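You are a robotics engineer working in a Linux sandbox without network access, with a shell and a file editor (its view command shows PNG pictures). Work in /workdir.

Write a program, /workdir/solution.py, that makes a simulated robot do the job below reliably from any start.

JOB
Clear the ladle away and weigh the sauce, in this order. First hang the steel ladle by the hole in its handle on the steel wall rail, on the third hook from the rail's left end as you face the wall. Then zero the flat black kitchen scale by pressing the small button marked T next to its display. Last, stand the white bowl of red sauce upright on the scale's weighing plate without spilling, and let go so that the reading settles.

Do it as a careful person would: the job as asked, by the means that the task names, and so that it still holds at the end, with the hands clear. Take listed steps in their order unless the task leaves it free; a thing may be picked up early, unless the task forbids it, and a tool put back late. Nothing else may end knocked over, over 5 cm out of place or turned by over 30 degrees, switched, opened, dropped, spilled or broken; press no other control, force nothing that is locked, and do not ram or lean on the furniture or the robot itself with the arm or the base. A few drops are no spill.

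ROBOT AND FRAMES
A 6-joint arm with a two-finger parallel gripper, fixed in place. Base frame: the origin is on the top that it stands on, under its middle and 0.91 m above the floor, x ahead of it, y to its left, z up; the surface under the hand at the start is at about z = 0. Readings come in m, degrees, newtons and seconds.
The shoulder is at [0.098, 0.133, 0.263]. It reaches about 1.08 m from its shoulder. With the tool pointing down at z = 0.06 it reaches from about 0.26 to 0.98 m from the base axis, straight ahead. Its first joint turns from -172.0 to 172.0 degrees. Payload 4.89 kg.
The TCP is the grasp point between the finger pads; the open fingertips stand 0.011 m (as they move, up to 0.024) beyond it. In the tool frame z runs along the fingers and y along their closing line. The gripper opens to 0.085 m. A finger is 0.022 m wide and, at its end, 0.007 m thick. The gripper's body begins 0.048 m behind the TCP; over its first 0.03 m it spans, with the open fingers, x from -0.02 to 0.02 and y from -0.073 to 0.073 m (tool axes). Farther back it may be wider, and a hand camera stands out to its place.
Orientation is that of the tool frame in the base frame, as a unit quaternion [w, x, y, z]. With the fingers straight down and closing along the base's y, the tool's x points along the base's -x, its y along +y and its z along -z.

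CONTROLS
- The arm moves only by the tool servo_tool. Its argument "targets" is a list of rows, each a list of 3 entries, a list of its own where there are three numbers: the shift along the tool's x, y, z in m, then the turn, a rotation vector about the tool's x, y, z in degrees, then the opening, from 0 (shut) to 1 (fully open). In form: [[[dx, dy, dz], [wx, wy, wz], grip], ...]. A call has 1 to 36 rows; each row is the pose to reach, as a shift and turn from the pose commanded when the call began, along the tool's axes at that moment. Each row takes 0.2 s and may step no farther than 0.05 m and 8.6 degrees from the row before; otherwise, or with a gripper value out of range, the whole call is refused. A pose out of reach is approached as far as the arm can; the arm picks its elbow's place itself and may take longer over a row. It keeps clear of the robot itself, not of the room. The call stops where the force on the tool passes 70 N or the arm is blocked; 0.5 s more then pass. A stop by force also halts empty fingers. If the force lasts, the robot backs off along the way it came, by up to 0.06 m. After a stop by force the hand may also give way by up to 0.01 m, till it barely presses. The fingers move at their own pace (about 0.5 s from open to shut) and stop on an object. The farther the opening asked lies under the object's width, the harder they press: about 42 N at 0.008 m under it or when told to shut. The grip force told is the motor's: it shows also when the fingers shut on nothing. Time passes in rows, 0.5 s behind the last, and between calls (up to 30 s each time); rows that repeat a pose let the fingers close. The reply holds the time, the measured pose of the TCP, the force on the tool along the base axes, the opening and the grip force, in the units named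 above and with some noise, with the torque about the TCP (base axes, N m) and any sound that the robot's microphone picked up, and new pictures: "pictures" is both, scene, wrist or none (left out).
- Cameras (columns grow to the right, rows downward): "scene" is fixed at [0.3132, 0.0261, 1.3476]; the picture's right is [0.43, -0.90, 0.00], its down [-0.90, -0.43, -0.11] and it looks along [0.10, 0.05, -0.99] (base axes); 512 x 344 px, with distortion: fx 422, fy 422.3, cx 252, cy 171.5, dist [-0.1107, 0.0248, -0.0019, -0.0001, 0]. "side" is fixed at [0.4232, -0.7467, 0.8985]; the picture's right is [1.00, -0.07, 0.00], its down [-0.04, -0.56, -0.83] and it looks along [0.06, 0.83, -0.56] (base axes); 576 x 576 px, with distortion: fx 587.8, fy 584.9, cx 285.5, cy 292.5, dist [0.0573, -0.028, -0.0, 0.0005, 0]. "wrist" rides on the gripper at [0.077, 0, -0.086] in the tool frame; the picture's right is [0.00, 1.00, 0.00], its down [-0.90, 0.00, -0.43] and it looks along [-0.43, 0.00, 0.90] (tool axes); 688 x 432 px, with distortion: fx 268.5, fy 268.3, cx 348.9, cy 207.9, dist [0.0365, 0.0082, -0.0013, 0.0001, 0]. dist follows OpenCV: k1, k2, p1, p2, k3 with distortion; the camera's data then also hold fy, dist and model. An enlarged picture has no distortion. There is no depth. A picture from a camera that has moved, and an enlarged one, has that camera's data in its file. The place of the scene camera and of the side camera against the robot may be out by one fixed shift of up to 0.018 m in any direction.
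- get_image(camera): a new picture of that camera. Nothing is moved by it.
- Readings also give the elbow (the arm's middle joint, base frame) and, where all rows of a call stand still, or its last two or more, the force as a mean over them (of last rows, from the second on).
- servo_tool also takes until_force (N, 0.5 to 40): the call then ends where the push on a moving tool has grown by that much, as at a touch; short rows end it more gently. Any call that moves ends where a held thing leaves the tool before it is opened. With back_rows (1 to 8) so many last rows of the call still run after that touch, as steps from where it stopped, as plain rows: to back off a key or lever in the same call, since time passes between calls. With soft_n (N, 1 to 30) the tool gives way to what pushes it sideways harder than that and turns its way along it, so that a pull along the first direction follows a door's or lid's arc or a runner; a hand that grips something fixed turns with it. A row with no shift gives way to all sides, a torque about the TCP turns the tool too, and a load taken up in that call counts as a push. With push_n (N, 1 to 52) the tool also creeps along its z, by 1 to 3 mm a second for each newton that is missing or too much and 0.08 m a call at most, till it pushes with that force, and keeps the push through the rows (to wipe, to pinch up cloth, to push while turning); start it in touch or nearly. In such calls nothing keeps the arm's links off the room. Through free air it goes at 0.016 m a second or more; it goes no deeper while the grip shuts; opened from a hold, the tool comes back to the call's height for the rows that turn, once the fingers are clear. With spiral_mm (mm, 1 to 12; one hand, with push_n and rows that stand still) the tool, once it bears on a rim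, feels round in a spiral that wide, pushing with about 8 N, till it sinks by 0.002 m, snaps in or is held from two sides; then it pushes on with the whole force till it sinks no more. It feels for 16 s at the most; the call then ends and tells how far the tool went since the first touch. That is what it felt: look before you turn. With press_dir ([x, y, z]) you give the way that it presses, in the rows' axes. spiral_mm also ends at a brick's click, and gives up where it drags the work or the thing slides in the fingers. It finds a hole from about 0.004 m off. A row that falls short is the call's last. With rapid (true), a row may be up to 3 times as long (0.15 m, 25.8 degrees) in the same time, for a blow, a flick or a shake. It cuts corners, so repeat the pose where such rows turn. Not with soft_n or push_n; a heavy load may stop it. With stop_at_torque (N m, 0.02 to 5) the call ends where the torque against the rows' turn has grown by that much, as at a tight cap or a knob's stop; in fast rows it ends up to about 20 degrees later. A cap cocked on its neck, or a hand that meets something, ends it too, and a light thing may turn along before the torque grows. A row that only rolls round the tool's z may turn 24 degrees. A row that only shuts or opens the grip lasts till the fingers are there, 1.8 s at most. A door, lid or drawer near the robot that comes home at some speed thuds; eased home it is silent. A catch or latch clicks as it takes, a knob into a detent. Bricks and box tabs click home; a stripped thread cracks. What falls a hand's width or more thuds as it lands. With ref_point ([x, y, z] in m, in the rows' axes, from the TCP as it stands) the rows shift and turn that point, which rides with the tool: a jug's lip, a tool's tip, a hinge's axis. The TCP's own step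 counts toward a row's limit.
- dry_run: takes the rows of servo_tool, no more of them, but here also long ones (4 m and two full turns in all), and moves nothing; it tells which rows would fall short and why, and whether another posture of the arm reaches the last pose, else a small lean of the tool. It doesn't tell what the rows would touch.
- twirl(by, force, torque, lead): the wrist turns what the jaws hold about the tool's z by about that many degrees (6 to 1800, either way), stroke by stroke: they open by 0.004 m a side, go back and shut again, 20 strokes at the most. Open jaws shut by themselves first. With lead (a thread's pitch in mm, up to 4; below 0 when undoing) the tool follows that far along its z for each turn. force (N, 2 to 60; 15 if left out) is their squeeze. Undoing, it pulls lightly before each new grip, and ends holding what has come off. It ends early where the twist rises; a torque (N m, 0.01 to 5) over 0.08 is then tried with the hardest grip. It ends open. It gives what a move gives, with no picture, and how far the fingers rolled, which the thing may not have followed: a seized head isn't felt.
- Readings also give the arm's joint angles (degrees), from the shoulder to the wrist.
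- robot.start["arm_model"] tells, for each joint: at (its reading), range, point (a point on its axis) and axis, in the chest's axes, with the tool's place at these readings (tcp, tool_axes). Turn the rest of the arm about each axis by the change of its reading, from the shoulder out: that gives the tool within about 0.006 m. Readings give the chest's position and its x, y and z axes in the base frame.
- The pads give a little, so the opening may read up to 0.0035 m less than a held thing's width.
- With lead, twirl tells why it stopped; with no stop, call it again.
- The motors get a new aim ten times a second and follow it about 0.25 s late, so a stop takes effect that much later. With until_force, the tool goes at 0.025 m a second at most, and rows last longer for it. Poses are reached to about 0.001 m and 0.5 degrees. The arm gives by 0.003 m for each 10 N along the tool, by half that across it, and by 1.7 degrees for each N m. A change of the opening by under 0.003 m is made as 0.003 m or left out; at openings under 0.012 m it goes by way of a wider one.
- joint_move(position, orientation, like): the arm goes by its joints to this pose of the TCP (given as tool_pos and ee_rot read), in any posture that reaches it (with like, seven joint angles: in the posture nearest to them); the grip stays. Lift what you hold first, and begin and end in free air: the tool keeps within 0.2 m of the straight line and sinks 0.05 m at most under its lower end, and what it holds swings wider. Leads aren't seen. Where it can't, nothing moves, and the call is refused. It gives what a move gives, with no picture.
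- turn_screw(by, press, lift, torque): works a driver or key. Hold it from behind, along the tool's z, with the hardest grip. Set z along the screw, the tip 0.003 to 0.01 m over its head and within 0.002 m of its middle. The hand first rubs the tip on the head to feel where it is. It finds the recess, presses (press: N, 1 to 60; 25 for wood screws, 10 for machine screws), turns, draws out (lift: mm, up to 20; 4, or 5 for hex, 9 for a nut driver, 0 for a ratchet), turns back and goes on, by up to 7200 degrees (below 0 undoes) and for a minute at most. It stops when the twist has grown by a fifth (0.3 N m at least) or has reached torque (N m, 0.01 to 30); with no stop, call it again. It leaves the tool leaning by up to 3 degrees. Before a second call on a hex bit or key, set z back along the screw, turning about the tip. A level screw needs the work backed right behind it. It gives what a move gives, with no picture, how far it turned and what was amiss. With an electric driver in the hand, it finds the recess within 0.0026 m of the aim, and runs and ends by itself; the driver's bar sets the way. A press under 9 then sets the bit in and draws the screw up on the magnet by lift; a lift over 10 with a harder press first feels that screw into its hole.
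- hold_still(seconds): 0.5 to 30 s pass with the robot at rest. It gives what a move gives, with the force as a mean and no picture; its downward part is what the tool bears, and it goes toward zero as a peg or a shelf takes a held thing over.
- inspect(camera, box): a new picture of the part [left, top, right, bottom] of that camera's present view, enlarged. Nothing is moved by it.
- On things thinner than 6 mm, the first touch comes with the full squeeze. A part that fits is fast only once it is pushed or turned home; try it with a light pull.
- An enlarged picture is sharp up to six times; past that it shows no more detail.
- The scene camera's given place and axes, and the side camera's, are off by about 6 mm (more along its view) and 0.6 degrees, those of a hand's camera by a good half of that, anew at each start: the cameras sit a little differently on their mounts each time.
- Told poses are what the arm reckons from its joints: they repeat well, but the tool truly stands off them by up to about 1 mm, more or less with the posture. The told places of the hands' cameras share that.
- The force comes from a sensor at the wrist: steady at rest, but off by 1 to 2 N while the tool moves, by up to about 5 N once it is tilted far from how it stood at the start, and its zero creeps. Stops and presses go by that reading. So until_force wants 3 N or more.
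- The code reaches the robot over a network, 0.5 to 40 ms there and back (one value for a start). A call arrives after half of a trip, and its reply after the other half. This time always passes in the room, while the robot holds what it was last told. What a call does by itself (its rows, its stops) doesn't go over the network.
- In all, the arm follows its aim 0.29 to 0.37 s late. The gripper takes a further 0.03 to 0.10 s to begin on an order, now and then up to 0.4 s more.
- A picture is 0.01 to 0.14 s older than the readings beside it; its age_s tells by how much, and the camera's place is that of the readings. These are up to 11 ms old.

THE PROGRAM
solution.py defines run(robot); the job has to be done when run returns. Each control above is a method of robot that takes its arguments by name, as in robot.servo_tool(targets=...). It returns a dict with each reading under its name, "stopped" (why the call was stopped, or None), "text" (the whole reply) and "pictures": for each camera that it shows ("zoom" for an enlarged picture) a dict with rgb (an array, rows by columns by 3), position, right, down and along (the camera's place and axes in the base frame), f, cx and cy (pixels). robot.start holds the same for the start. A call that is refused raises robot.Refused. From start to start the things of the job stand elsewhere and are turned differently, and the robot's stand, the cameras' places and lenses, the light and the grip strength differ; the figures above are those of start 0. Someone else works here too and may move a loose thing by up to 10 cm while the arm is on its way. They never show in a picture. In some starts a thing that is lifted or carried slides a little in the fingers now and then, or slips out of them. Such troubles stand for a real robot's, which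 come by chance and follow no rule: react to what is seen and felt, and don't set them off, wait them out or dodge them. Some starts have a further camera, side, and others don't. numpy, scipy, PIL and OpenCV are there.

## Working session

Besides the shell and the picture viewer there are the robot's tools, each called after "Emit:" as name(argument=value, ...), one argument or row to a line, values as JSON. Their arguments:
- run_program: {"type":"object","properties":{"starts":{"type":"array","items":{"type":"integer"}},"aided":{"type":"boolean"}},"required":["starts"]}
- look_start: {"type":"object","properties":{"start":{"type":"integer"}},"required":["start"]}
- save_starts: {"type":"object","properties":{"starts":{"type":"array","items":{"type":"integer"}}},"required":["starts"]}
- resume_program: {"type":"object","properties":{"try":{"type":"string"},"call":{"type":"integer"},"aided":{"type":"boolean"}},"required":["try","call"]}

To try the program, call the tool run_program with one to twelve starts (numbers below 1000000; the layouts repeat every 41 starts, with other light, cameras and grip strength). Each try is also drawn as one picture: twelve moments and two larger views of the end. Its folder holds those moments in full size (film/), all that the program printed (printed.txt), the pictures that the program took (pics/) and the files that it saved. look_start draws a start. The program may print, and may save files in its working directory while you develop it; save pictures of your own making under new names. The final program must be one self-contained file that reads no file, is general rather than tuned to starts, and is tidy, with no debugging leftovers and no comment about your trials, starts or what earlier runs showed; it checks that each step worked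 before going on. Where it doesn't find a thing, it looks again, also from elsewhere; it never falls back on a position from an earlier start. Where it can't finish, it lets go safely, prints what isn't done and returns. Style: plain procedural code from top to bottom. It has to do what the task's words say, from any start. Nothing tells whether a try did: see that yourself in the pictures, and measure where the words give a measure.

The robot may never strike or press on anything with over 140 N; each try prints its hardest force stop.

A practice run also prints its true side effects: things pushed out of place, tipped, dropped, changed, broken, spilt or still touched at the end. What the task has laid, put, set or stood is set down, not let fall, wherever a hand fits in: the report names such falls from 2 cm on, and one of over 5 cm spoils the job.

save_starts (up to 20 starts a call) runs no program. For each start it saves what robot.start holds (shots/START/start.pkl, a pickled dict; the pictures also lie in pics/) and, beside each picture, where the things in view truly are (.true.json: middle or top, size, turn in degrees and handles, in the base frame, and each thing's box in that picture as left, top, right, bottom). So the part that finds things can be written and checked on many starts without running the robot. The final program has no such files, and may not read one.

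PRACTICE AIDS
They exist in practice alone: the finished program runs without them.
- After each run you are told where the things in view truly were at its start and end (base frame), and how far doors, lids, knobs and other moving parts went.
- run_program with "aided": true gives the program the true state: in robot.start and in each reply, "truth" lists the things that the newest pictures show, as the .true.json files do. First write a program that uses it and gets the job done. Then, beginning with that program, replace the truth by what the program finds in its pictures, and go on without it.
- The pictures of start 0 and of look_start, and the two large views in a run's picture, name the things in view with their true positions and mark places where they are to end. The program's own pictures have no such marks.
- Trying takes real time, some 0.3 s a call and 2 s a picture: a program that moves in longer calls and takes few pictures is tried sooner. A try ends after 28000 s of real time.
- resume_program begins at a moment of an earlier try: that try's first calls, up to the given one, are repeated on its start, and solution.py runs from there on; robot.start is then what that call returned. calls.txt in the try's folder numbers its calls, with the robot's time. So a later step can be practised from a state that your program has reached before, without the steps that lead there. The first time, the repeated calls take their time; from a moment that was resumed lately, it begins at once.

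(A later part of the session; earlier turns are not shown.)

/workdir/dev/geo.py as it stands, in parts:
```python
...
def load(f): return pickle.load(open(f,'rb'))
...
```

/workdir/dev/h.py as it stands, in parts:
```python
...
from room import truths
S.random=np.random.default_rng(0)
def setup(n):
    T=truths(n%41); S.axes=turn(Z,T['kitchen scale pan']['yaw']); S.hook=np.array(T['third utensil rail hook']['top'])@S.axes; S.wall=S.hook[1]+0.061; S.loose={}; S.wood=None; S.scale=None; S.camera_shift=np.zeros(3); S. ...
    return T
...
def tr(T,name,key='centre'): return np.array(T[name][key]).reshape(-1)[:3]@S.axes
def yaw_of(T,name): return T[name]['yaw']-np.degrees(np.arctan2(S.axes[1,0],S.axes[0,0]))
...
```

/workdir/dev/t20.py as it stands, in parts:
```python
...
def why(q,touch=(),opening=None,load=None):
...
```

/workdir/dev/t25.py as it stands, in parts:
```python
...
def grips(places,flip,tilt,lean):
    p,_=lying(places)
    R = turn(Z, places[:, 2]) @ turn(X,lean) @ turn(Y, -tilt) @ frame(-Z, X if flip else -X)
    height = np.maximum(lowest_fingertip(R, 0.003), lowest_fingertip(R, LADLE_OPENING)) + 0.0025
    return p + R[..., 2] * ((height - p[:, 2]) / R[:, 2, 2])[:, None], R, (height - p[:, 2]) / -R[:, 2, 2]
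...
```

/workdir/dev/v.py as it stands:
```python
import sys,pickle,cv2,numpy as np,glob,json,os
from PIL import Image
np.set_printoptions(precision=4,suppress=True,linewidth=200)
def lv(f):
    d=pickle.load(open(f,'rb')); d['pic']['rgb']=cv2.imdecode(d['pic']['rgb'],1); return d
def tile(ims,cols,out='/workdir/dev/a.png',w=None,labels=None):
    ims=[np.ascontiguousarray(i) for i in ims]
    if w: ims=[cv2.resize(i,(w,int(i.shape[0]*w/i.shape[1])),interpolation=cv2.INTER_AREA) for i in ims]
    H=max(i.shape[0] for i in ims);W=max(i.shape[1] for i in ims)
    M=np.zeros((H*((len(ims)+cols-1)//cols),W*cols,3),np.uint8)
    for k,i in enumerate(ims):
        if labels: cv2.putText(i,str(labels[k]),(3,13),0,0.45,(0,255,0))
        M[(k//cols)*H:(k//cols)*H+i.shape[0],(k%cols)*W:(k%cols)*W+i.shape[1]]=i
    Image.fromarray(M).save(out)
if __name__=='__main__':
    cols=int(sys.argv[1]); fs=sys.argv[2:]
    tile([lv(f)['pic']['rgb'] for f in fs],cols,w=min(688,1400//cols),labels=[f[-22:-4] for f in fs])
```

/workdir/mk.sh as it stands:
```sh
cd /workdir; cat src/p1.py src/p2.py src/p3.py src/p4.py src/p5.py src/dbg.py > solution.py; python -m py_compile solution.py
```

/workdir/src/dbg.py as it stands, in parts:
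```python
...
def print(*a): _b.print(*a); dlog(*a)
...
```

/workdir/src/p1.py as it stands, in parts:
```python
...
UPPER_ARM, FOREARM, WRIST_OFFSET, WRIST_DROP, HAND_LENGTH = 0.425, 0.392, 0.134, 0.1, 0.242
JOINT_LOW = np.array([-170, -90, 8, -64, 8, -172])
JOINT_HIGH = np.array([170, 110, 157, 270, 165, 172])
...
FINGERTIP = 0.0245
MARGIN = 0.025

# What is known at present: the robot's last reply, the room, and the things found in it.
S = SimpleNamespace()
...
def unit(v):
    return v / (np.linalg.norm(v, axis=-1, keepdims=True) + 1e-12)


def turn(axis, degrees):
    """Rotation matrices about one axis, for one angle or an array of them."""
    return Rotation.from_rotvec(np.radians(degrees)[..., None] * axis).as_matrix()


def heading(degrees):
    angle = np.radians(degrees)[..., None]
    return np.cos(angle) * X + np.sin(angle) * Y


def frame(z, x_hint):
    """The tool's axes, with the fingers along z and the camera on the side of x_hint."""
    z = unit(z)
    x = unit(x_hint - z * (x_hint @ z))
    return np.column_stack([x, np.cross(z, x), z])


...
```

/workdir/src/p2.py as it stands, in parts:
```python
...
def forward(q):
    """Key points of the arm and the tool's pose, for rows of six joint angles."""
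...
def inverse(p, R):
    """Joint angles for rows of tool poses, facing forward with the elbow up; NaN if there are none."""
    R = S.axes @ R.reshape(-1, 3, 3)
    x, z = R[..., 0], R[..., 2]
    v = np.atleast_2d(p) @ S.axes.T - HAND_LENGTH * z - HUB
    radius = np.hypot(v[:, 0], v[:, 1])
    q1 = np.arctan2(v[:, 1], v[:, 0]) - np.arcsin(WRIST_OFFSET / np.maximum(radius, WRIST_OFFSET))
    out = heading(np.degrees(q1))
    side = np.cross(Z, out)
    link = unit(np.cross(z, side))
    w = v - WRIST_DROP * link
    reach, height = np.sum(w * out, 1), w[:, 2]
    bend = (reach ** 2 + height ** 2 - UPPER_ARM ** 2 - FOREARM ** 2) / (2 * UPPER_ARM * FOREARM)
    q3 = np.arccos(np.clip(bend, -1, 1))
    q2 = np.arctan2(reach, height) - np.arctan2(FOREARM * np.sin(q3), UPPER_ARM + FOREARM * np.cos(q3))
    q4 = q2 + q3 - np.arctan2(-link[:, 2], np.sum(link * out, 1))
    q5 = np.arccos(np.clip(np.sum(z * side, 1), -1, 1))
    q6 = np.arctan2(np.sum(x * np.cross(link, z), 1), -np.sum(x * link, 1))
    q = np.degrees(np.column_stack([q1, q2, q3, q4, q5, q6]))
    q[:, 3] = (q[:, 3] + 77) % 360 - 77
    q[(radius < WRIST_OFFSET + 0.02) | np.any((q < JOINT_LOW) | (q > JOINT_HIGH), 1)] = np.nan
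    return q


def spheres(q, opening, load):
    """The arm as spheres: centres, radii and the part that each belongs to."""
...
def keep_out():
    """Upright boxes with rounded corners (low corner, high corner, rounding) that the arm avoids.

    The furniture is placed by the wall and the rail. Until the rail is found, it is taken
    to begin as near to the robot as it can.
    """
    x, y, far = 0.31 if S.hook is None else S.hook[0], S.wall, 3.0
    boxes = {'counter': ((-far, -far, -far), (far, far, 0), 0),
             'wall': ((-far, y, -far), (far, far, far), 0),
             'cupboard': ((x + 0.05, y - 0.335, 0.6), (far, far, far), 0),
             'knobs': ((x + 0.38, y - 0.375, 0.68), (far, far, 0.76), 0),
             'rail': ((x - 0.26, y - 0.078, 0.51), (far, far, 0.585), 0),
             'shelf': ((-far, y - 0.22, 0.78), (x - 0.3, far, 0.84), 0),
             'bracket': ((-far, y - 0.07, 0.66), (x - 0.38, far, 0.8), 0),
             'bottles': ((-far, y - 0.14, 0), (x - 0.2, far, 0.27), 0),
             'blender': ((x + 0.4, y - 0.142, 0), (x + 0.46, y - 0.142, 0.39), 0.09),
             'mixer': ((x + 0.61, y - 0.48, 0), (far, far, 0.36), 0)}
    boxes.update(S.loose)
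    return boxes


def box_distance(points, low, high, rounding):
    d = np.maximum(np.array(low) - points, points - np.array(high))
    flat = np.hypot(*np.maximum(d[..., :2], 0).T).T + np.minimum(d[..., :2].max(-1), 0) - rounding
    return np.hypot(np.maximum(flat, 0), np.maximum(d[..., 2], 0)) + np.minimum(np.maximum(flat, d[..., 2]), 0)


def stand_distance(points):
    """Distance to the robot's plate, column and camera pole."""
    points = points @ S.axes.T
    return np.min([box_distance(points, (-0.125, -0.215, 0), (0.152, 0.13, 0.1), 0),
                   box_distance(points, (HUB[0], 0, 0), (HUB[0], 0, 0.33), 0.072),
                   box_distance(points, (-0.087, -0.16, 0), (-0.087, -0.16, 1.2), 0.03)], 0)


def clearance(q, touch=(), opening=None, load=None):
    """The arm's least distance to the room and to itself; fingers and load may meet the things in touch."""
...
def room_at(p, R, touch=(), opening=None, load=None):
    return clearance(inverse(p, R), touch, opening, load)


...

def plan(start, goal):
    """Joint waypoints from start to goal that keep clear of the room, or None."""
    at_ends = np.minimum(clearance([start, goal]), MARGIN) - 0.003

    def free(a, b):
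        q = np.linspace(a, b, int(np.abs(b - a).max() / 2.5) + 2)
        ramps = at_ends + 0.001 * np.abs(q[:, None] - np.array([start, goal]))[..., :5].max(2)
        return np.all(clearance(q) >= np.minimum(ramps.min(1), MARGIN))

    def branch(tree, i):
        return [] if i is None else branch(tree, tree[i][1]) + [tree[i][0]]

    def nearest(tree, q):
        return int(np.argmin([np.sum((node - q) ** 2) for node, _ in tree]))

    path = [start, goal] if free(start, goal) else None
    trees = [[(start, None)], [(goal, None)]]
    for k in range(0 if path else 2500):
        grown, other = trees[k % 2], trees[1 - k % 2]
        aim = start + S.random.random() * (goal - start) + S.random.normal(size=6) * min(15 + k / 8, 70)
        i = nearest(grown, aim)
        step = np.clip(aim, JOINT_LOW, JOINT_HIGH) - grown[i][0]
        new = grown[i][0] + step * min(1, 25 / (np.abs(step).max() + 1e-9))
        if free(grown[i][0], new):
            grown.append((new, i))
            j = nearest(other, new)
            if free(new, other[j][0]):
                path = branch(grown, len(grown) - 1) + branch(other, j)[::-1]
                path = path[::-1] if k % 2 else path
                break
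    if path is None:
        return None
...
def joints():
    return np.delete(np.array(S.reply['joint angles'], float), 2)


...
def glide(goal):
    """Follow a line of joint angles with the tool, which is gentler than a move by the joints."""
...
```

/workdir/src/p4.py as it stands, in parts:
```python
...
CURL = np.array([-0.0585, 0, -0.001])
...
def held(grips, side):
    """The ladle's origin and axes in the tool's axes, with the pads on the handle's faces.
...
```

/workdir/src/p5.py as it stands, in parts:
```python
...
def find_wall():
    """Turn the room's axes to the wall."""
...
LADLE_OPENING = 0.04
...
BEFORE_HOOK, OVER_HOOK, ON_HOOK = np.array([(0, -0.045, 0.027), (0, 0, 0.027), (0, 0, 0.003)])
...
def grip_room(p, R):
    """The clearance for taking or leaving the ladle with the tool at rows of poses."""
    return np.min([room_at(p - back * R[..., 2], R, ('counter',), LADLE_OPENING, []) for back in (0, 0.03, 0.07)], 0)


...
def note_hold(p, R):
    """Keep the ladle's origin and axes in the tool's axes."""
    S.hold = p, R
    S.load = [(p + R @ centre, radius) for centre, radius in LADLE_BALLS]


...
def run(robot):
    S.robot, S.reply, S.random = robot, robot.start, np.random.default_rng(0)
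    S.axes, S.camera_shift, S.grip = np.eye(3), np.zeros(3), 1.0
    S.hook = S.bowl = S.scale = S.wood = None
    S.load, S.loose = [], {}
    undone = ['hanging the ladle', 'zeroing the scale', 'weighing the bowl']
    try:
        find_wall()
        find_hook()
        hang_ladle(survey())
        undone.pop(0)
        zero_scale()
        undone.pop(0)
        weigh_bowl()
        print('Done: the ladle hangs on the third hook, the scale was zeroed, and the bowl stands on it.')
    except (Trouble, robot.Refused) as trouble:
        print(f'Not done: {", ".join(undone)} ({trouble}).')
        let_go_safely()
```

```bash
cd /workdir && python - <<'E'
s=open('src/p2.py').read()
s=s.replace("    link = unit(np.cross(z, side))\n","    link = S.wrist * unit(np.cross(z, side))\n")
s=s.replace("    q5 = np.arccos(np.clip(np.sum(z * side, 1), -1, 1))\n","    q5 = S.wrist * np.arccos(np.clip(np.sum(z * side, 1), -1, 1))\n")
s=s.replace("    q[(radius < WRIST_OFFSET + 0.02) | np.any(","    q[(radius < WRIST_OFFSET + 0.02) | (np.abs(q[:, 4]) < 8) | np.any(")
open('src/p2.py','w').write(s)
s=open('src/p1.py').read()
s=s.replace("JOINT_LOW = np.array([-170, -90, 8, -64, 8, -172])","JOINT_LOW = np.array([-170, -90, 8, -64, -165, -172])")
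open('src/p1.py','w').write(s)
s=open('src/p5.py').read()
s=s.replace("    S.load, S.loose = [], {}\n","    S.load, S.loose, S.wrist = [], {}, 1\n")
open('src/p5.py','w').write(s)
s=open('dev/h.py').read()
s=s.replace("S.random=np.random.default_rng(0)\n","S.random=np.random.default_rng(0); S.wrist=1\n")
open('dev/h.py','w').write(s)
E
cd dev; cat > t26.py <<'E'
from t20 import *
exec(open('t25.py').read().split('rng=')[0].split("print(j)\n")[1])
rng=np.random.default_rng(0)
for n in (0,12,18,25,27,28,31,33):
    T=setup(n); S.reply={'width':0.04}
    yaw=yaw_of(T,'sauce ladle'); place=np.append((tr(T,'sauce ladle')-0.038*heading(yaw))[:2],[yaw,0])
    P=place+np.column_stack([heading(rng.uniform(0,360,150))[:,:2]*rng.uniform(0.03,0.1,(150,1)),rng.uniform(-30,30,150),np.zeros(150)]); P[0]=place
    pts=P[:,None,:2]+np.linspace(-0.06,0.12,8)[:,None]*heading(P[:,2])[:,None,:2]
    ok=(pts[...,1].max(1)<S.wall-0.03)&(stand_distance(np.insert(pts,2,0.02,-1)).min(1)>0.02); ok[0]=True; P=P[ok]
    out=[]
    for leans,ws in (((0,),(1,)),((0,),(-1,)),((0,),(1,-1)),((0,12,-12),(1,-1))):
        r=[]
        for S.wrist in ws: r+=[grip_room(*grips(P,f,t,l)[:2]) for f in (0,1) for t in (0,15,-15,30,-30) for l in leans]
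        r=np.max(r,0); out.append('%.3f %.2f'%(r[0],(r>0).mean()))
    print(n,len(P),out)
seen=set()
for n in range(41):
  T=setup(n); key=(tuple(S.hook[:2].round(2)),round(T['kitchen scale pan']['yaw']))
  if key in seen: continue
  seen.add(key); print(n,key)
  for side in (1,-1):
    p,R=held(np.array([0.054,0.014*side,-0.002,18.5,12.5]),side); note_hold(p[0],R[0]); out=[]
    for S.wrist in (1,-1):
      for tw in (0,15):
        A=np.array([(l,s,t) for l in (0,-4,4,-8,-12,8,-16,12) for s in (0,-tw/2,tw/2,-tw,tw) for t in (0,-tw/2,tw/2,-tw,tw)])
        turns = turn(Z,A[:,2])@turn(Y,A[:,1])@turn(X, A[:,0]) @ np.column_stack([-Z, -side * Y, -side * X]) @ S.hold[1].T
        points = S.hook - turns @ (S.hold[0] + S.hold[1] @ CURL)
        room=np.min([room_at(points + at, turns, ('rail',), LADLE_OPENING) for at in (BEFORE_HOOK, OVER_HOOK, ON_HOOK)], 0)
        out.append('%.3f %s'%(room.max(),A[room.argmax()].astype(int)))
    print('    ',side,out)
E
python t26.py
```

```text
0 98 ['-0.020 0.70', '0.000 0.58', '0.000 0.80', '0.022 0.96']
12 121 ['-1.000 0.33', '0.036 0.88', '0.036 0.88', '0.041 0.95']
18 84 ['0.018 0.95', '-0.033 0.55', '0.018 0.95', '0.036 0.98']
25 137 ['0.041 0.75', '-0.006 0.45', '0.041 0.77', '0.041 0.88']
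27 137 ['0.033 0.75', '0.014 0.48', '0.033 0.77', '0.040 0.99']
28 144 ['0.044 0.80', '0.048 1.00', '0.048 1.00', '0.048 1.00']
31 90 ['0.031 0.94', '0.034 0.89', '0.034 0.94', '0.041 0.99']
33 127 ['0.025 0.94', '0.044 0.97', '0.044 1.00', '0.044 1.00']
0 ((np.float64(0.4), np.float64(0.29)), 0)
     1 ['0.005 [8 0 0]', '0.012 [ 8 15  7]', '0.016 [0 0 0]', '0.017 [0 7 0]']
     -1 ['0.005 [8 0 0]', '0.010 [  8 -15  -7]', '0.005 [8 0 0]', '0.012 [  8 -15  -7]']
2 ((np.float64(0.4), np.float64(0.24)), 0)
     1 ['-0.034 [12  0  0]', '-0.008 [12 -7  7]', '0.016 [0 0 0]', '0.021 [  0 -15  -7]']
     -1 ['-0.007 [12  0  0]', '-0.007 [ 12 -15   0]', '0.005 [8 0 0]', '0.014 [  0 -15  -7]']
5 ((np.float64(0.35), np.float64(0.34)), 0)
     1 ['0.016 [0 0 0]', '0.024 [-12 -15  -7]', '-1.000 [0 0 0]', '0.012 [ 8 15  7]']
     -1 ['0.005 [8 0 0]', '0.020 [-16 -15  -7]', '0.005 [8 0 0]', '0.005 [ 8 15  0]']
6 ((np.float64(0.4), np.float64(0.34)), 0)
     1 ['0.016 [0 0 0]', '0.024 [-12 -15  -7]', '-1.000 [0 0 0]', '0.012 [ 8 15  7]']
     -1 ['0.005 [8 0 0]', '0.020 [-16 -15  -7]', '0.005 [8 0 0]', '0.005 [ 8 15  0]']
12 ((np.float64(0.4), np.float64(0.39)), 0)
     1 ['0.016 [0 0 0]', '0.024 [-12 -15  -7]', '-1.000 [0 0 0]', '0.014 [  8 -15 -15]']
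     -1 ['0.005 [8 0 0]', '0.020 [-16 -15  -7]', '-1.000 [0 0 0]', '0.005 [ 8 15  7]']
25 ((np.float64(0.35), np.float64(0.29)), 0)
     1 ['-0.010 [12  0  0]', '0.008 [-16  15 -15]', '0.016 [0 0 0]', '0.017 [0 7 0]']
     -1 ['0.004 [8 0 0]', '0.008 [-16  -7 -15]', '0.005 [8 0 0]', '0.014 [  0 -15  -7]']
27 ((np.float64(0.35), np.float64(0.34)), -45)
     1 ['-0.000 [8 0 0]', '0.017 [-16 -15  -7]', '0.016 [0 0 0]', '0.017 [0 7 0]']
     -1 ['0.005 [8 0 0]', '0.014 [-16 -15 -15]', '0.005 [8 0 0]', '0.012 [  8 -15  -7]']
32 ((np.float64(0.35), np.float64(0.44)), -45)
     1 ['0.016 [0 0 0]', '0.024 [-12 -15  -7]', '-1.000 [0 0 0]', '0.014 [  8 -15 -15]']
     -1 ['0.005 [8 0 0]', '0.020 [-16 -15  -7]', '-1.000 [0 0 0]', '0.005 [ 8 15  7]']
33 ((np.float64(0.4), np.float64(0.29)), -45)
     1 ['-0.017 [12  0  0]', '-0.002 [12  7  7]', '0.016 [0 0 0]', '0.018 [ 4 -7 -7]']
     -1 ['-0.004 [8 0 0]', '-0.002 [ 8 15  0]', '0.005 [8 0 0]', '0.014 [  0 -15  -7]']
```

```bash
cd /workdir/dev && python - <<'E'
from h import *
import collections
names=collections.defaultdict(list)
for n in range(41):
    T=setup(n)
    for k,t in T.items():
        if 'centre' in t and 'size' in t: names[k].append(np.r_[np.array(t['centre'])@S.axes-S.hook*(1,1,0),t['size']])
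for k,v in names.items():
    v=np.array(v)
    if v[:,0].mean()<0.0 or v[:,2].mean()>0.5: print(k,len(v),v.mean(0).round(3),v[:,:3].std(0).round(3))
ims=[np.array(Image.open(glob.glob(f'/workdir/shots/33/pics/*{c}.png')[0]).convert('RGB')) for c in ('scene','side')]
ims[0]=cv2.resize(ims[0],None,fx=1.5,fy=1.5)
tile(ims,2)
for n in range(41):
    st=pickle.load(open(f'/workdir/shots/{n}/start.pkl','rb')); print(n,np.round(np.delete(st['joint angles'],2)).astype(int),end='; ')
E
```

```text
0 [-16 -14  66  51  90 -16]; 1 [ 23 -14  69  55  90  23]; 2 [-45 -17  73  56  90 -45]; 3 [  3 -19  81  62  90   3]; 4 [-62  -9  77  68  90 -62]; 5 [-25 -15  90  75  90 -25]; 6 [-31 -10  78  68  90 -31]; 7 [-59 -20  85  65  90 -59]; 8 [  3 -19  80  62  90   3]; 9 [-22 -20  82  62  90 -22]; 10 [ 28 -15  73  58  90  28]; 11 [  1 -14  66  52  90   1]; 12 [-26 -19  78  59  90 -26]; 13 [-34 -17  72  56  90 -34]; 14 [-49 -15  68  53  90 -49]; 15 [-34  -6  72  66  90 -34]; 16 [-21 -10  78  68  90 -21]; 17 [-24 -16  68  53  90 -24]; 18 [-18 -12  60  48  90 -18]; 19 [-63  -8  64  57  90 -63]; 20 [  9 -18  78  60  90   9]; 21 [-41  -7  70  63  90 -42]; 22 [-23 -20  80  60  90 -23]; 23 [-31 -16  71  54  90 -31]; 24 [-56 -10  79  68  90 -56]; 25 [-27   3  74  77  90 -27]; 26 [ 15 -20  85  65  90  15]; 27 [-95  -2  64  62  90 -95]; 28 [-70 -12  62  51  90 -70]; 29 [-34 -19  78  59  90 -34]; 30 [ 30 -14  70  56  90  30]; 31 [ 14 -21  94  73  90  14]; 32 [-83 -14  73  59  90 -83]; 33 [165 -69  93  24  90 165]; 34 [ 17 -20  85  65  90  17]; 35 [  1 -21  86  65  90   1]; 36 [ -6 -18  75  58  90  -6]; 37 [ 25 -19  85  66  90  25]; 38 [-13 -20  81  61  90 -14]; 39 [-52 -12  61  49  90 -52]; 40 [-51 -14  81  67  90 -51]; 
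```

View /workdir/dev/a.png

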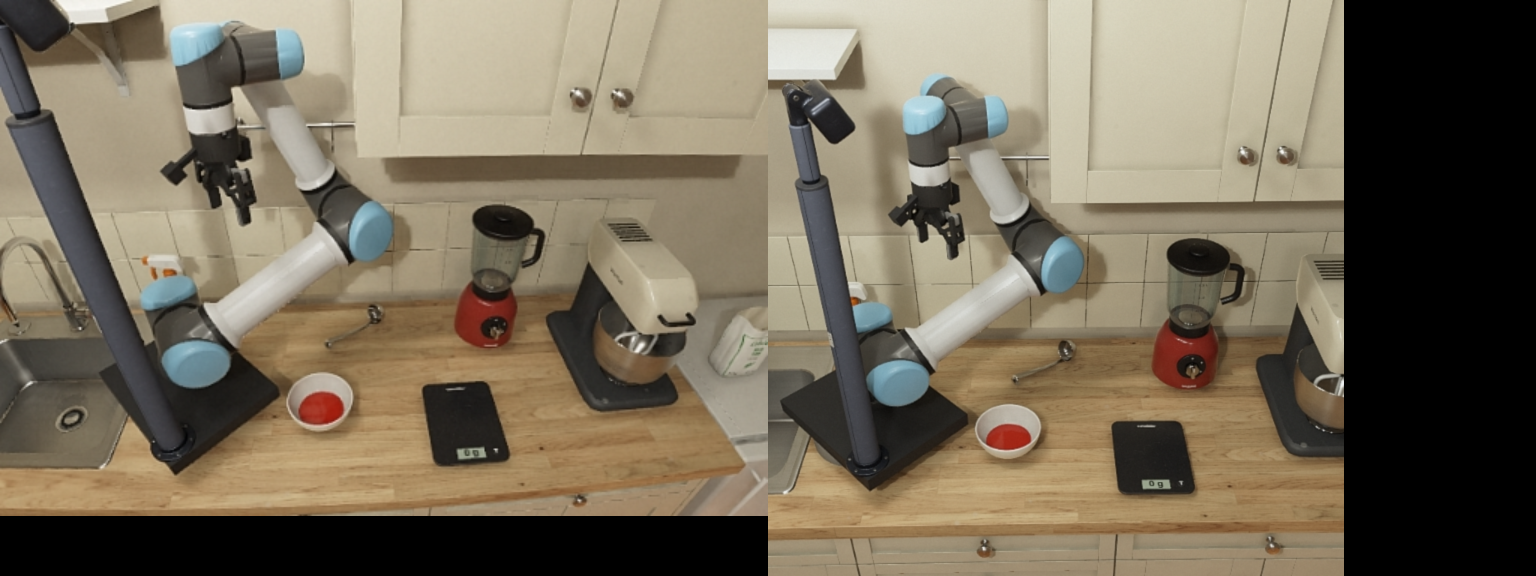

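```bash
cd /workdir && python - <<'E'
s=open('src/p2.py').read()
s=s.replace("""             'bottles':""","""             'tap': ((-far, y - 0.3, 0), (x - 0.55, far, 0.34), 0),
             'bottles':""")
open('src/p2.py','w').write(s)
E
cd dev; cat > t27.py <<'E'
from t20 import *
T=setup(33); hook=S.hook; S.hook=None; S.reply={'width':0.085}
start=np.array([165,-69,93,24,90,165.])
goal=inverse(np.array([0.34, S.wall - 0.27, 0.485]), frame(Y + 0.08 * Z, Z))[0]; print(goal, why(start), why(goal))
for g in ((30,30,90,165),(40,40,90,165),(20,20,90,165),(90,0,90,165),(120,120,90,165),(140,200,90,165),(25,-30,90,165),(25,70,90,165)):
    a=np.array([168,0,*g]);b=np.array([108,0,*g]); t=time.time()
    p1=plan(start,a); p2=plan(b,goal)
    print(g,why(a),why(b),None if p1 is None else len(p1),None if p2 is None else np.round(p2).astype(int).tolist(),'%.0fs'%(time.time()-t))
E
python t27.py
```

```text
[-101.1827   -3.827   111.931    12.6039   56.3048   -3.0578] -0.025 cupboard/wrist 0.038 cupboard/hand
(30, 30, 90, 165) 0.002 stand/wrist 0.000 shelf/hand None None 12s
(40, 40, 90, 165) 0.048 stand/elbow -0.026 shelf/hand None None 12s
(20, 20, 90, 165) -0.025 stand/wrist 0.019 shelf/forearm None None 12s
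(90, 0, 90, 165) -0.014 stand/finger -0.002 bracket/wrist None None 11s
(120, 120, 90, 165) 0.048 stand/elbow -0.115 tap/finger None None 13s
(140, 200, 90, 165) 0.048 stand/elbow -0.016 tap/finger None None 12s
(25, -30, 90, 165) -0.019 stand/hand 0.012 shelf/forearm None None 11s
(25, 70, 90, 165) -0.013 stand/wrist 0.012 shelf/forearm None None 11s
```

```bash
cd /workdir/dev; cat > t27.py <<'E'
from t20 import *
import h
T=setup(33); S.reply={'width':0.0}
start=np.array([165,-69,93,24,90,165.])
goal=inverse(np.array([0.34, S.wall - 0.27, 0.485]), frame(Y + 0.08 * Z, Z))[0]; print(goal, why(start), why(goal))
# for fixed arm shapes: clearance over a pure turn of the first joint
rng=np.random.default_rng(0)
def sweep(g,lo,hi,q2):
    q1=np.linspace(lo,hi,12)
    q=np.concatenate([np.broadcast_to(q1[None,:,None],(len(g),12,1)),np.broadcast_to(np.insert(g,0,q2,1)[:,None],(len(g),12,5))],2)
    return clearance(q.reshape(-1,6)).reshape(len(g),12).min(1)
g=rng.uniform((8,-60,-165,-170),(157,270,165,170),(3000,4))
for lo,hi,q2 in ((168,108,0),(108,20,0),(20,-100,0)):
    r=sweep(g,lo,hi,q2)
    if lo==168: tot=r+0.0
    else: tot=np.minimum(tot,r)
    k=np.argsort(-r)[:3]; print(lo,hi,r[k],g[k].round().tolist())
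k=np.argsort(-tot)[:8]
for i in k: print(g[i].round(),tot[i], why(np.array([[a,0,*g[i]] for a in range(-100,168,5)])))
E
python t27.py
```

```text
[-101.1827   -3.827   111.931    12.6039   56.3048   -3.0578] 0.009 rail/forearm 0.029 shelf/elbow
168 108 [-0.0083 -0.0083 -0.0083] [[121.0, 201.0, 82.0, -34.0], [132.0, 259.0, 142.0, 135.0], [104.0, -32.0, 11.0, 99.0]]
108 20 [-0.0188 -0.0188 -0.0188] [[13.0, 268.0, -110.0, -16.0], [18.0, 216.0, -39.0, -59.0], [17.0, 180.0, -136.0, -36.0]]
20 -100 [-0.005 -0.005 -0.005] [[13.0, 268.0, -110.0, -16.0], [10.0, 106.0, -103.0, -123.0], [20.0, 155.0, -75.0, 69.0]]
[   8.  138.   84. -108.] -0.018756826848145308 -0.019 tap/shoulder
[ 23.  87. 154.  31.] -0.018756826848145308 -0.019 tap/shoulder
[ 10. 114.  94.  59.] -0.018756826848145308 -0.019 tap/shoulder
[  22.   84.  -90. -122.] -0.019394990679893705 -0.019 tap/shoulder
[ 23. -48. 119. -36.] -0.02039743971992019 -0.020 self/
[  24.  126. -104.  -70.] -0.020548266202351728 -0.021 shelf/forearm
[  11.  131.   92. -134.] -0.020613157227357896 -0.019 tap/shoulder
[  11.  129.   95. -146.] -0.02089836299559187 -0.019 tap/shoulder
```

```bash
cd /workdir && sed -i "/'tap':/d" src/p2.py && cd dev && python - <<'E'
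from h import *
st=pickle.load(open('/workdir/shots/33/start.pkl','rb'))
def ray(c,u,v):
    P=st['pictures'][c]; K=np.array([[P['f'],0,P['cx']],[0,P['fy'],P['cy']],[0,0,1]]); x=cv2.undistortPoints(np.array([[[u,v]]],float),K,np.array(P['dist']))[0,0]
    return np.array(P['position']),unit(x[0]*np.array(P['right'])+x[1]*np.array(P['down'])+np.array(P['along']))
def tri(a,b):
    (p,d),(q,e)=ray('scene',a[0]/1.5,a[1]/1.5),ray('side',b[0]-768,b[1]); t=np.linalg.lstsq(np.column_stack([d,-e]),q-p,rcond=None)[0]; return (p+t[0]*d).round(3),(q+t[1]*e).round(3)
print({c:st['pictures'][c]['position'] for c in ('scene','side')})
print('thick top',tri((30,119),(812,184)))
print('foot',tri((172,440),(867,462)))
print('head bottom',tri((42,45),(843,138)))
print('elbow cap',tri((370,232),(1062,264)))
print('shoulder cap',tri((196,365),(898,384)))
for c in ('side',):
    p,d=ray(c,24,88); t=np.linalg.lstsq(d[:2,None],np.array([-0.087,-0.16])-p[:2],rcond=None)[0]; print('top',p+t*d)
S.axes=np.eye(3); a=forward(np.array([165,-69,93,24,90,165.])); print(a.elbow,a.side)
E
```

```text
{'scene': array([-0.1941, -0.8174,  0.9134]), 'side': array([-0.6328, -1.242 ,  1.3489])}
thick top (array([-0.085, -0.164,  0.752]), array([-0.091, -0.165,  0.745]))
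foot (array([-0.078, -0.12 ,  0.04 ]), array([-0.076, -0.127,  0.035]))
head bottom (array([-0.06 , -0.233,  0.838]), array([-0.06 , -0.233,  0.838]))
elbow cap (array([ 0.284, -0.377,  0.505]), array([ 0.283, -0.374,  0.506]))
shoulder cap (array([ 0.021, -0.139,  0.216]), array([ 0.021, -0.142,  0.213]))
top [-0.0884 -0.1593  0.9052]
[[ 0.4433 -0.1027  0.4153]] [[-0.2588 -0.9659  0.    ]]
```

```bash
cd /workdir && python - <<'E'
s=open('src/p2.py').read()
s=s.replace("""                   box_distance(points, (-0.087, -0.16, 0), (-0.087, -0.16, 1.2), 0.03)], 0)""","""                   box_distance(points, (-0.087, -0.16, 0), (-0.087, -0.16, 0.92), 0.03),
                   box_distance(points, (-0.087, -0.23, 0.81), (-0.06, -0.16, 0.93), 0.025)], 0)""")
a=s.index("    x, y, far = 0.31"); b=s.index("    boxes.update(S.loose)")
s=s[:a]+'''    left, x = (0.41, 0.33) if S.hook is None else (S.hook[0],) * 2
    y, far = S.wall, 3.0
    boxes = {'counter': ((-far, -far, -far), (far, far, 0), 0),
             'wall': ((-far, y, -far), (far, far, far), 0),
             'cupboard': ((x + 0.05, y - 0.335, 0.6), (far, far, far), 0),
             'knobs': ((x + 0.38, y - 0.375, 0.68), (far, far, 0.76), 0),
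             'rail': ((x - 0.26, y - 0.078, 0.51), (far, far, 0.585), 0),
             'shelf': ((-far, y - 0.22, 0.78), (left - 0.3, far, 0.84), 0),
             'bracket': ((-far, y - 0.07, 0.66), (left - 0.38, far, 0.8), 0),
             'bottles': ((-far, y - 0.14, 0), (left - 0.2, far, 0.27), 0),
             'blender': ((x + 0.4, y - 0.142, 0), (x + 0.46, y - 0.142, 0.39), 0.09),
             'mixer': ((x + 0.61, y - 0.48, 0), (far, far, 0.36), 0)}
'''+s[b:]
open('src/p2.py','w').write(s)
E
cd dev; cat > t27.py <<'E'
from t20 import *
T=setup(33); S.hook=None; S.reply={'width':0.085}
start=np.array([165,-69,93,24,90,165.])
goal=inverse(np.array([0.34, S.wall - 0.27, 0.485]), frame(Y + 0.08 * Z, Z))[0]; print(goal, why(start), why(goal))
for g in ((15,60,90,165),(20,100,90,165),(15,105,120,165),(15,15,160,165),(12,100,150,165)):
    a=np.array([168,0,*g]);b=np.array([108,0,*g]); t=time.time()
    p1=plan(start,a); p2=plan(b,goal)
    print(g,why(np.linspace(start,a,30)),'|',why(a),why(b),why(np.linspace(b,[-90,0,*g],40)),None if p1 is None else np.round(p1).astype(int).tolist(),None if p2 is None else np.round(p2).astype(int).tolist(),'%.0fs'%(time.time()-t))
E
python t27.py
```

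```text
[-101.1827   -3.827   111.931    12.6039   56.3048   -3.0578] -0.005 cupboard/wrist 0.027 shelf/elbow
(15, 60, 90, 165) -0.047 stand/hand | 0.048 stand/elbow 0.025 shelf/forearm -0.092 wall/finger None None 13s
(20, 100, 90, 165) -0.045 stand/hand | 0.048 stand/elbow 0.019 shelf/forearm -0.143 wall/finger None None 15s
(15, 105, 120, 165) -0.043 cupboard/elbow | 0.048 stand/elbow 0.025 shelf/forearm -0.052 wall/finger None None 13s
(15, 15, 160, 165) -0.043 cupboard/elbow | 0.006 self/ 0.006 self/ -0.004 stand/finger None None 12s
(12, 100, 150, 165) -0.043 cupboard/elbow | 0.020 self/ 0.020 self/ 0.011 shelf/forearm None None 12s
```

```bash
cd /workdir && python - <<'E'
s=open('src/p2.py').read()
s=s.replace('''def plan(start, goal):
    """Joint waypoints from start to goal that keep clear of the room, or None."""
    at_ends = np.minimum(clearance([start, goal]), MARGIN) - 0.003
''','''def plan(start, goal, margin):
    """Joint waypoints from start to goal that keep this far from the room, or None."""
    at_ends = np.minimum(clearance([start, goal]), margin) - 0.003
''').replace("np.minimum(ramps.min(1), MARGIN))","np.minimum(ramps.min(1), margin))")
s=s.replace("range(0 if path else 2500)","range(0 if path else 1500)")
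s=s.replace("        if free(grown[i][0], new):","        if abs(new[4]) > STRAIGHT_WRIST and free(grown[i][0], new):")
open('src/p2.py','w').write(s)
s=open('src/p1.py').read()
s=s.replace("MARGIN = 0.025\n","STRAIGHT_WRIST = 12\n")
open('src/p1.py','w').write(s)
E
cd dev; cat > t27.py <<'E'
from t20 import *
T=setup(33); S.hook=None; S.reply={'width':0.085}
start=np.array([165,-69,93,24,90,165.])
goal=inverse(np.array([0.34, S.wall - 0.27, 0.485]), frame(Y + 0.08 * Z, Z))[0]; print(goal, why(start), why(goal))
for g in ((12,100,150,165),(12,100,150,90),(12,100,150,0)):
  for m in (0.01,0.003):
    a=np.array([165,0,*g]);b=np.array([108,0,*g]); c=np.array([-70,0,*g]); t=time.time()
    f=lambda p: None if p is None else np.round(p).astype(int).tolist()
    print(g,m,why(a),why(np.linspace(b,c,40)),f(plan(start,a,m)),f(plan(b,goal,m)),f(plan(c,goal,m)),'%.0fs'%(time.time()-t))
E
python t27.py
```

```text
[-101.1827   -3.827   111.931    12.6039   56.3048   -3.0578] -0.005 cupboard/wrist 0.027 shelf/elbow
(12, 100, 150, 165) 0.01 0.020 self/ 0.011 shelf/forearm [[165, -69, 93, 24, 90, 165], [168, -80, 118, 31, 100, 170], [120, -90, 115, 5, 114, 140], [112, -33, 24, 7, 122, 172], [165, 0, 12, 100, 150, 165]] [[108, 0, 12, 100, 150, 165], [-23, -24, 13, 110, 128, 90], [-38, 1, 13, 103, 140, 98], [-113, -3, 26, 94, 134, 127], [-80, 11, 59, 63, 82, 66], [-101, -4, 112, 13, 56, -3]] [[-70, 0, 12, 100, 150, 165], [-85, -7, 32, 99, 120, 115], [-101, -4, 112, 13, 56, -3]] 5s
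(12, 100, 150, 165) 0.003 0.020 self/ 0.011 shelf/forearm None [[108, 0, 12, 100, 150, 165], [26, -26, 41, 30, 142, 64], [6, -83, 72, 0, 57, 55], [-20, -79, 138, 2, 67, 67], [-39, -18, 130, 37, 70, 88], [-58, 8, 110, 29, 70, 24], [-101, -4, 112, 13, 56, -3]] [[-70, 0, 12, 100, 150, 165], [-96, -4, 35, 69, 123, 121], [-101, -4, 112, 13, 56, -3]] 8s
(12, 100, 150, 90) 0.01 0.040 stand/elbow 0.011 shelf/forearm None [[108, 0, 12, 100, 150, 90], [33, -12, 17, 21, 126, 97], [6, -86, 81, 51, 112, 131], [-13, -76, 106, 28, 120, 131], [-49, -68, 123, 44, 151, 37], [-43, -18, 135, 30, 131, 13], [-41, 7, 119, 36, 138, 16], [-101, -4, 112, 13, 56, -3]] [[-70, 0, 12, 100, 150, 90], [-95, 3, 20, 79, 130, 40], [-101, -4, 112, 13, 56, -3]] 7s
(12, 100, 150, 90) 0.003 0.040 stand/elbow 0.011 shelf/forearm [[165, -69, 93, 24, 90, 165], [169, -68, 126, 137, 125, 172], [117, -68, 94, 191, 128, 139], [126, -15, 24, 95, 108, 116], [165, 0, 12, 100, 150, 90]] None [[-70, 0, 12, 100, 150, 90], [-93, -2, 24, 50, 124, 69], [-101, -4, 112, 13, 56, -3]] 8s
(12, 100, 150, 0) 0.01 0.019 self/ 0.011 shelf/forearm [[165, -69, 93, 24, 90, 165], [161, -61, 95, 17, 65, 165], [132, -70, 107, -5, 60, 145], [112, -77, 96, 7, 47, 120], [121, -62, 42, 31, 21, 112], [116, -40, 34, 56, 19, 127], [165, 0, 12, 100, 150, 0]] None [[-70, 0, 12, 100, 150, 0], [-94, -10, 48, 76, 109, -9], [-101, -4, 112, 13, 56, -3]] 8s
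(12, 100, 150, 0) 0.003 0.019 self/ 0.011 shelf/forearm [[165, -69, 93, 24, 90, 165], [135, -86, 125, 64, 147, 128], [116, -90, 105, 78, 141, 132], [112, -52, 44, 144, 141, 117], [110, -27, 46, 139, 124, 115], [165, 0, 12, 100, 150, 0]] [[108, 0, 12, 100, 150, 0], [-10, -27, 42, 53, 122, -7], [-34, -19, 66, 63, 97, 0], [-53, -36, 135, 42, 133, -13], [-37, -11, 125, 42, 119, -14], [-62, 10, 112, 55, 99, 10], [-101, -4, 112, 13, 56, -3]] [[-70, 0, 12, 100, 150, 0], [-106, 4, 40, 41, 104, -6], [-101, -4, 112, 13, 56, -3]] 8s
```

```bash
cd /workdir/dev; cat > t27.py <<'E'
from t20 import *
T=setup(33); S.hook=None; S.reply={'width':0.085}
start=np.array([165,-69,93,24,90,165.])
def outs(q):
    a=forward(q); return np.sum((a.centre-a.hub)*np.cross(a.side,Z),1)
for W in ([start,(140,-60,62,90,90,165),(150,-20,25,180,90,165),(150,-8,18,190,90,165)],[start,(135,-60,62,70,90,165),(140,-30,25,150,90,165),(145,-8,18,190,90,165)],[start,(135,-65,70,24,90,165),(135,-35,25,130,90,165),(145,-8,18,190,90,165),(95,-8,18,190,90,165)]):
    W=np.array(W,float)
    for a,b in zip(W,W[1:]):
        q=np.linspace(a,b,30); print(b,why(q),outs(q).max().round(3))
    print()
E
python t27.py
```

```text
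[140. -60.  62.  90.  90. 165.] -0.068 cupboard/forearm -0.137
[150. -20.  25. 180.  90. 165.] -0.068 cupboard/forearm -0.211
[150.  -8.  18. 190.  90. 165.] 0.023 shelf/forearm -0.091

[135. -60.  62.  70.  90. 165.] -0.069 cupboard/forearm -0.137
[140. -30.  25. 150.  90. 165.] -0.069 cupboard/forearm -0.317
[145.  -8.  18. 190.  90. 165.] 0.025 cupboard/wrist -0.091

[135. -65.  70.  24.  90. 165.] -0.073 cupboard/forearm -0.137
[135. -35.  25. 130.  90. 165.] -0.071 cupboard/forearm -0.256
[145.  -8.  18. 190.  90. 165.] -0.022 cupboard/wrist -0.091
[ 95.  -8.  18. 190.  90. 165.] -0.019 stand/elbow -0.091
```

```bash
cd /workdir/dev; python - <<'E'
s=open('t27.py').read()
a=s.index('for W in ('); b=s.index('    W=np.array')
s=s[:a]+'''for W in ([start,(110,-69,93,24,90,165),(110,-50,35,120,90,165),(110,-30,20,170,90,165),(145,-8,18,190,90,165),(95,-8,18,190,90,165),(-70,0,12,100,150,165)],
 [start,(115,-80,105,24,90,165),(110,-60,45,90,90,165),(115,-25,20,175,90,165),(145,-8,18,190,90,165)]):
'''+s[b:]
open('t27.py','w').write(s)
E
python t27.py
cd ..; cat > src/e11.py <<'E'
def run(robot):
    S.robot, S.reply, S.random = robot, robot.start, np.random.default_rng(0)
    S.axes, S.camera_shift, S.grip = np.eye(3), np.zeros(3), 1.0
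    S.hook = S.bowl = S.scale = S.wood = None
    S.load, S.loose, S.wrist = [], {}, 1
    find_wall()
    for q in ((110,-69,93,24,90,165),(110,-50,35,120,90,165),(110,-30,20,170,90,165),(145,-8,18,190,90,165),(135,-8,18,190,90,165),(125,-8,18,190,90,165),(115,-8,18,190,90,165),(95,-8,18,190,90,165)):
        ok=glide(np.array(q,float)); print(q,ok,joints(),S.reply['force'],S.reply['stopped'],[l for l in S.reply['text'].split('\n') if 'short' in l or 'heard' in l])
        if not ok: break
E
cat src/p1.py src/p2.py src/p3.py src/p4.py src/p5.py src/e11.py src/dbg.py > solution.py
```

```text
[110. -69.  93.  24.  90. 165.] -0.032 stand/wrist -0.137
[110. -50.  35. 120.  90. 165.] -0.057 stand/hand -0.137
[110. -30.  20. 170.  90. 165.] 0.007 stand/upper arm -0.381
[145.  -8.  18. 190.  90. 165.] 0.007 stand/upper arm -0.091
[ 95.  -8.  18. 190.  90. 165.] -0.019 stand/elbow -0.091
[-70.   0.  12. 100. 150. 165.] 0.012 bracket/elbow 0.085

[115. -80. 105.  24.  90. 165.] -0.016 cupboard/forearm -0.137
[110. -60.  45.  90.  90. 165.] -0.034 stand/finger -0.153
[115. -25.  20. 175.  90. 165.] 0.008 stand/upper arm -0.314
[145.  -8.  18. 190.  90. 165.] 0.015 stand/upper arm -0.091
```

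```bash
cd /workdir/dev; cat > t27.py <<'E'
from t20 import *
import h
T=setup(33); S.hook=None; S.reply={'width':0.085}
start=np.array([165,-69,93,24,90,165.])
def outs(q):
    a=forward(q); return np.sum((a.centre-a.hub)*np.cross(a.side,Z),1)
c0=h.clearance
h.clearance=lambda q,*a: np.minimum(c0(q,*a),np.where(outs(np.atleast_2d(q))>-0.07,-1,1))
f=lambda p: None if p is None else np.round(p).astype(int).tolist()
for g in ((145,-8,18,190,90,165),(145,-8,18,190,90,90),(140,-15,20,150,90,165)):
  for m in (0.015,0.008,0.008):
    t=time.time(); print(g,m,why(np.array(g,float)),f(plan(start,np.array(g,float),m)),'%.0fs'%(time.time()-t))
E
python t27.py
```

```text
(145, -8, 18, 190, 90, 165) 0.015 0.037 shelf/forearm [[165, -69, 93, 24, 90, 165], [167, -78, 116, 57, 90, 170], [156, -84, 115, 74, 115, 171], [131, -86, 128, 96, 100, 171], [121, -73, 103, 114, 109, 172], [121, -44, 57, 99, 101, 169], [145, -8, 18, 190, 90, 165]] 2s
(145, -8, 18, 190, 90, 165) 0.008 0.037 shelf/forearm [[165, -69, 93, 24, 90, 165], [144, -72, 124, 139, 123, 158], [119, -82, 105, 154, 127, 163], [120, -20, 11, 192, 98, 160], [145, -8, 18, 190, 90, 165]] 3s
(145, -8, 18, 190, 90, 165) 0.008 0.037 shelf/forearm None 4s
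(145, -8, 18, 190, 90, 90) 0.015 0.037 shelf/forearm None 4s
(145, -8, 18, 190, 90, 90) 0.008 0.037 shelf/forearm [[165, -69, 93, 24, 90, 165], [139, -66, 109, 155, 132, 145], [125, -81, 110, 209, 85, 159], [115, -65, 86, 234, 92, 109], [112, -26, 26, 179, 106, 114], [145, -8, 18, 190, 90, 90]] 3s
(145, -8, 18, 190, 90, 90) 0.008 0.037 shelf/forearm [[165, -69, 93, 24, 90, 165], [148, -75, 109, 46, 97, 169], [123, -78, 109, 66, 109, 170], [109, -83, 87, 91, 118, 161], [115, -45, 45, 116, 94, 152], [145, -8, 18, 190, 90, 90]] 2s
(140, -15, 20, 150, 90, 165) 0.015 0.037 stand/upper arm None 4s
(140, -15, 20, 150, 90, 165) 0.008 0.037 stand/upper arm [[165, -69, 93, 24, 90, 165], [156, -78, 117, 74, 102, 172], [113, -88, 110, 122, 120, 143], [128, -18, 22, 100, 106, 164], [140, -15, 20, 150, 90, 165]] 2s
(140, -15, 20, 150, 90, 165) 0.008 0.037 stand/upper arm [[165, -69, 93, 24, 90, 165], [167, -82, 121, 88, 103, 127], [130, -79, 117, 140, 122, 134], [112, -67, 86, 169, 131, 126], [114, -37, 36, 105, 125, 133], [140, -15, 20, 150, 90, 165]] 2s
```

```bash
cd /workdir; sed -i 's/for q in ((110,-69.*(145,-8,18,190,90,165),/for q in ((167,-78,116,57,90,168),(156,-84,115,74,115,168),(131,-86,128,96,100,168),(121,-73,103,114,109,168),(121,-44,57,99,101,168),(145,-8,18,190,90,165),/' src/e11.py; cat src/p1.py src/p2.py src/p3.py src/p4.py src/p5.py src/e11.py src/dbg.py > solution.py; grep -n "for q in ((" solution.py
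```

```text
1336:    for q in ((167,-78,116,57,90,168),(156,-84,115,74,115,168),(131,-86,128,96,100,168),(121,-73,103,114,109,168),(121,-44,57,99,101,168),(145,-8,18,190,90,165),(135,-8,18,190,90,165),(125,-8,18,190,90,165),(115,-8,18,190,90,165),(95,-8,18,190,90,165)):
```

Emit:
run_program(
  starts=[74],
  aided=true,
)

```text
start 74: the program ran to its end; ended at 10 s after 5 calls; force stops 0; side effects: none; picture: runs/022_start74/film.png
truly, at the start (base frame, m): sauce ladle middle [0.458, -0.156, 0.03], turned -8.0 degrees; third utensil rail hook top [0.487, -0.078, 0.515], turned -45.0 degrees; kitchen scale tare button middle [0.387, -0.65, 0.019], slid to -0.0 (shut 0.0, open 0.002); small bowl middle [0.209, -0.288, 0.034], turned -1.0 degrees; kitchen scale pan top [0.421, -0.537, 0.018], turned -45.0 degrees
truly, at the end (base frame, m): sauce ladle middle [0.458, -0.156, 0.03], turned -8.0 degrees; third utensil rail hook top [0.487, -0.078, 0.515], turned -45.0 degrees; kitchen scale tare button middle [0.387, -0.65, 0.019], slid to -0.0 (shut 0.0, open 0.002); small bowl middle [0.209, -0.288, 0.034], turned -1.0 degrees; kitchen scale pan top [0.421, -0.537, 0.018], turned -45.0 degrees; spice jar middle [-0.04, 0.254, 0.9], turned -34.0 degrees; lid middle [-0.04, 0.254, 0.945], turned -34.0 degrees; spice jar middle [-0.084, 0.299, 0.9], turned -51.0 degrees; lid middle [-0.084, 0.299, 0.945], turned -51.0 degrees; can of tomatoes middle [-0.157, 0.393, 0.905], turned -49.0 degrees
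truly, parts that move: kitchen scale tare button slides from 0 (shut) to 2 (open) mm: -0 at the start, -0 to -0 on the way, -0 at the end; spray bottle trigger turns from 0 (shut) to 20 (open) degrees: -0 at the start, -0 to -0 on the way, -0 at the end
(167, -78, 116, 57, 90, 168) True [167.4 -77.8 116.   57.1  90.1 168.5] [0.4, 0.1, 1.3] None []
(156, -84, 115, 74, 115, 168) True [155.5 -84.1 114.9  74.  114.8 167.5] [1.0, 2.1, 2.4] None []
(131, -86, 128, 96, 100, 168) True [131.1 -85.8 127.9  96.1 100.  168.5] [1.1, 2.6, 2.9] None []
(121, -73, 103, 114, 109, 168) True [120.9 -73.1 103.  113.9 108.7 167.9] [0.5, 4.7, 1.8] None []
(121, -44, 57, 99, 101, 168) False [120.6 -72.1 101.4 113.3 108.4 167.9] [0.8, 4.9, 2.0] None ["out of reach, approached as far as the arm can: row 1 (row 1: the arm would meet the robot's body; short by 0.021 m and 1.0 degrees)"]
```

```bash
cd /workdir/dev; cat > t28.py <<'E'
from t20 import *
T=setup(33); S.hook=None; S.reply={'width':0.085}
for q in ([120.6,-72.1,101.4,113.3,108.4,167.9],[121,-70.5,99,113,108,168]):
    c,r,parts=spheres(np.array(q),0.085,[]); g=(stand_distance(c)-r)[0]
    print({p:round(g[parts==p].min(),3) for p in set(parts)}, why(np.array(q))); a=forward(np.array(q)); print(a.p@S.axes.T,a.centre@S.axes.T,a.wrist@S.axes.T)
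E
python t28.py; ls ../runs/022_start74/film
```

```text
{np.str_('upper arm'): np.float64(-0.006), np.str_('shoulder'): np.float64(-0.129), np.str_('forearm'): np.float64(0.172), np.str_('elbow'): np.float64(0.249), np.str_('hand'): np.float64(0.021), np.str_('finger'): np.float64(0.092), np.str_('wrist'): np.float64(0.035)} 0.021 stand/hand
[[-0.0029 -0.0067  0.8109]] [[ 0.0476 -0.2422  0.8349]] [[ 0.1682 -0.183   0.7355]]
{np.str_('upper arm'): np.float64(-0.005), np.str_('shoulder'): np.float64(-0.129), np.str_('forearm'): np.float64(0.17), np.str_('elbow'): np.float64(0.247), np.str_('hand'): np.float64(0.022), np.str_('finger'): np.float64(0.089), np.str_('wrist'): np.float64(0.037)} 0.022 cupboard/forearm
[[-0.0037 -0.009   0.8268]] [[ 0.0502 -0.2439  0.8489]] [[ 0.17   -0.1831  0.7494]]
00_0s.png
01_0s.png
02_0s.png
03_6s.png
04_6s.png
05_6s.png
06_6s.png
07_6s.png
08_6s.png
09_10s.png
10_10s.png
11_10s.png
```

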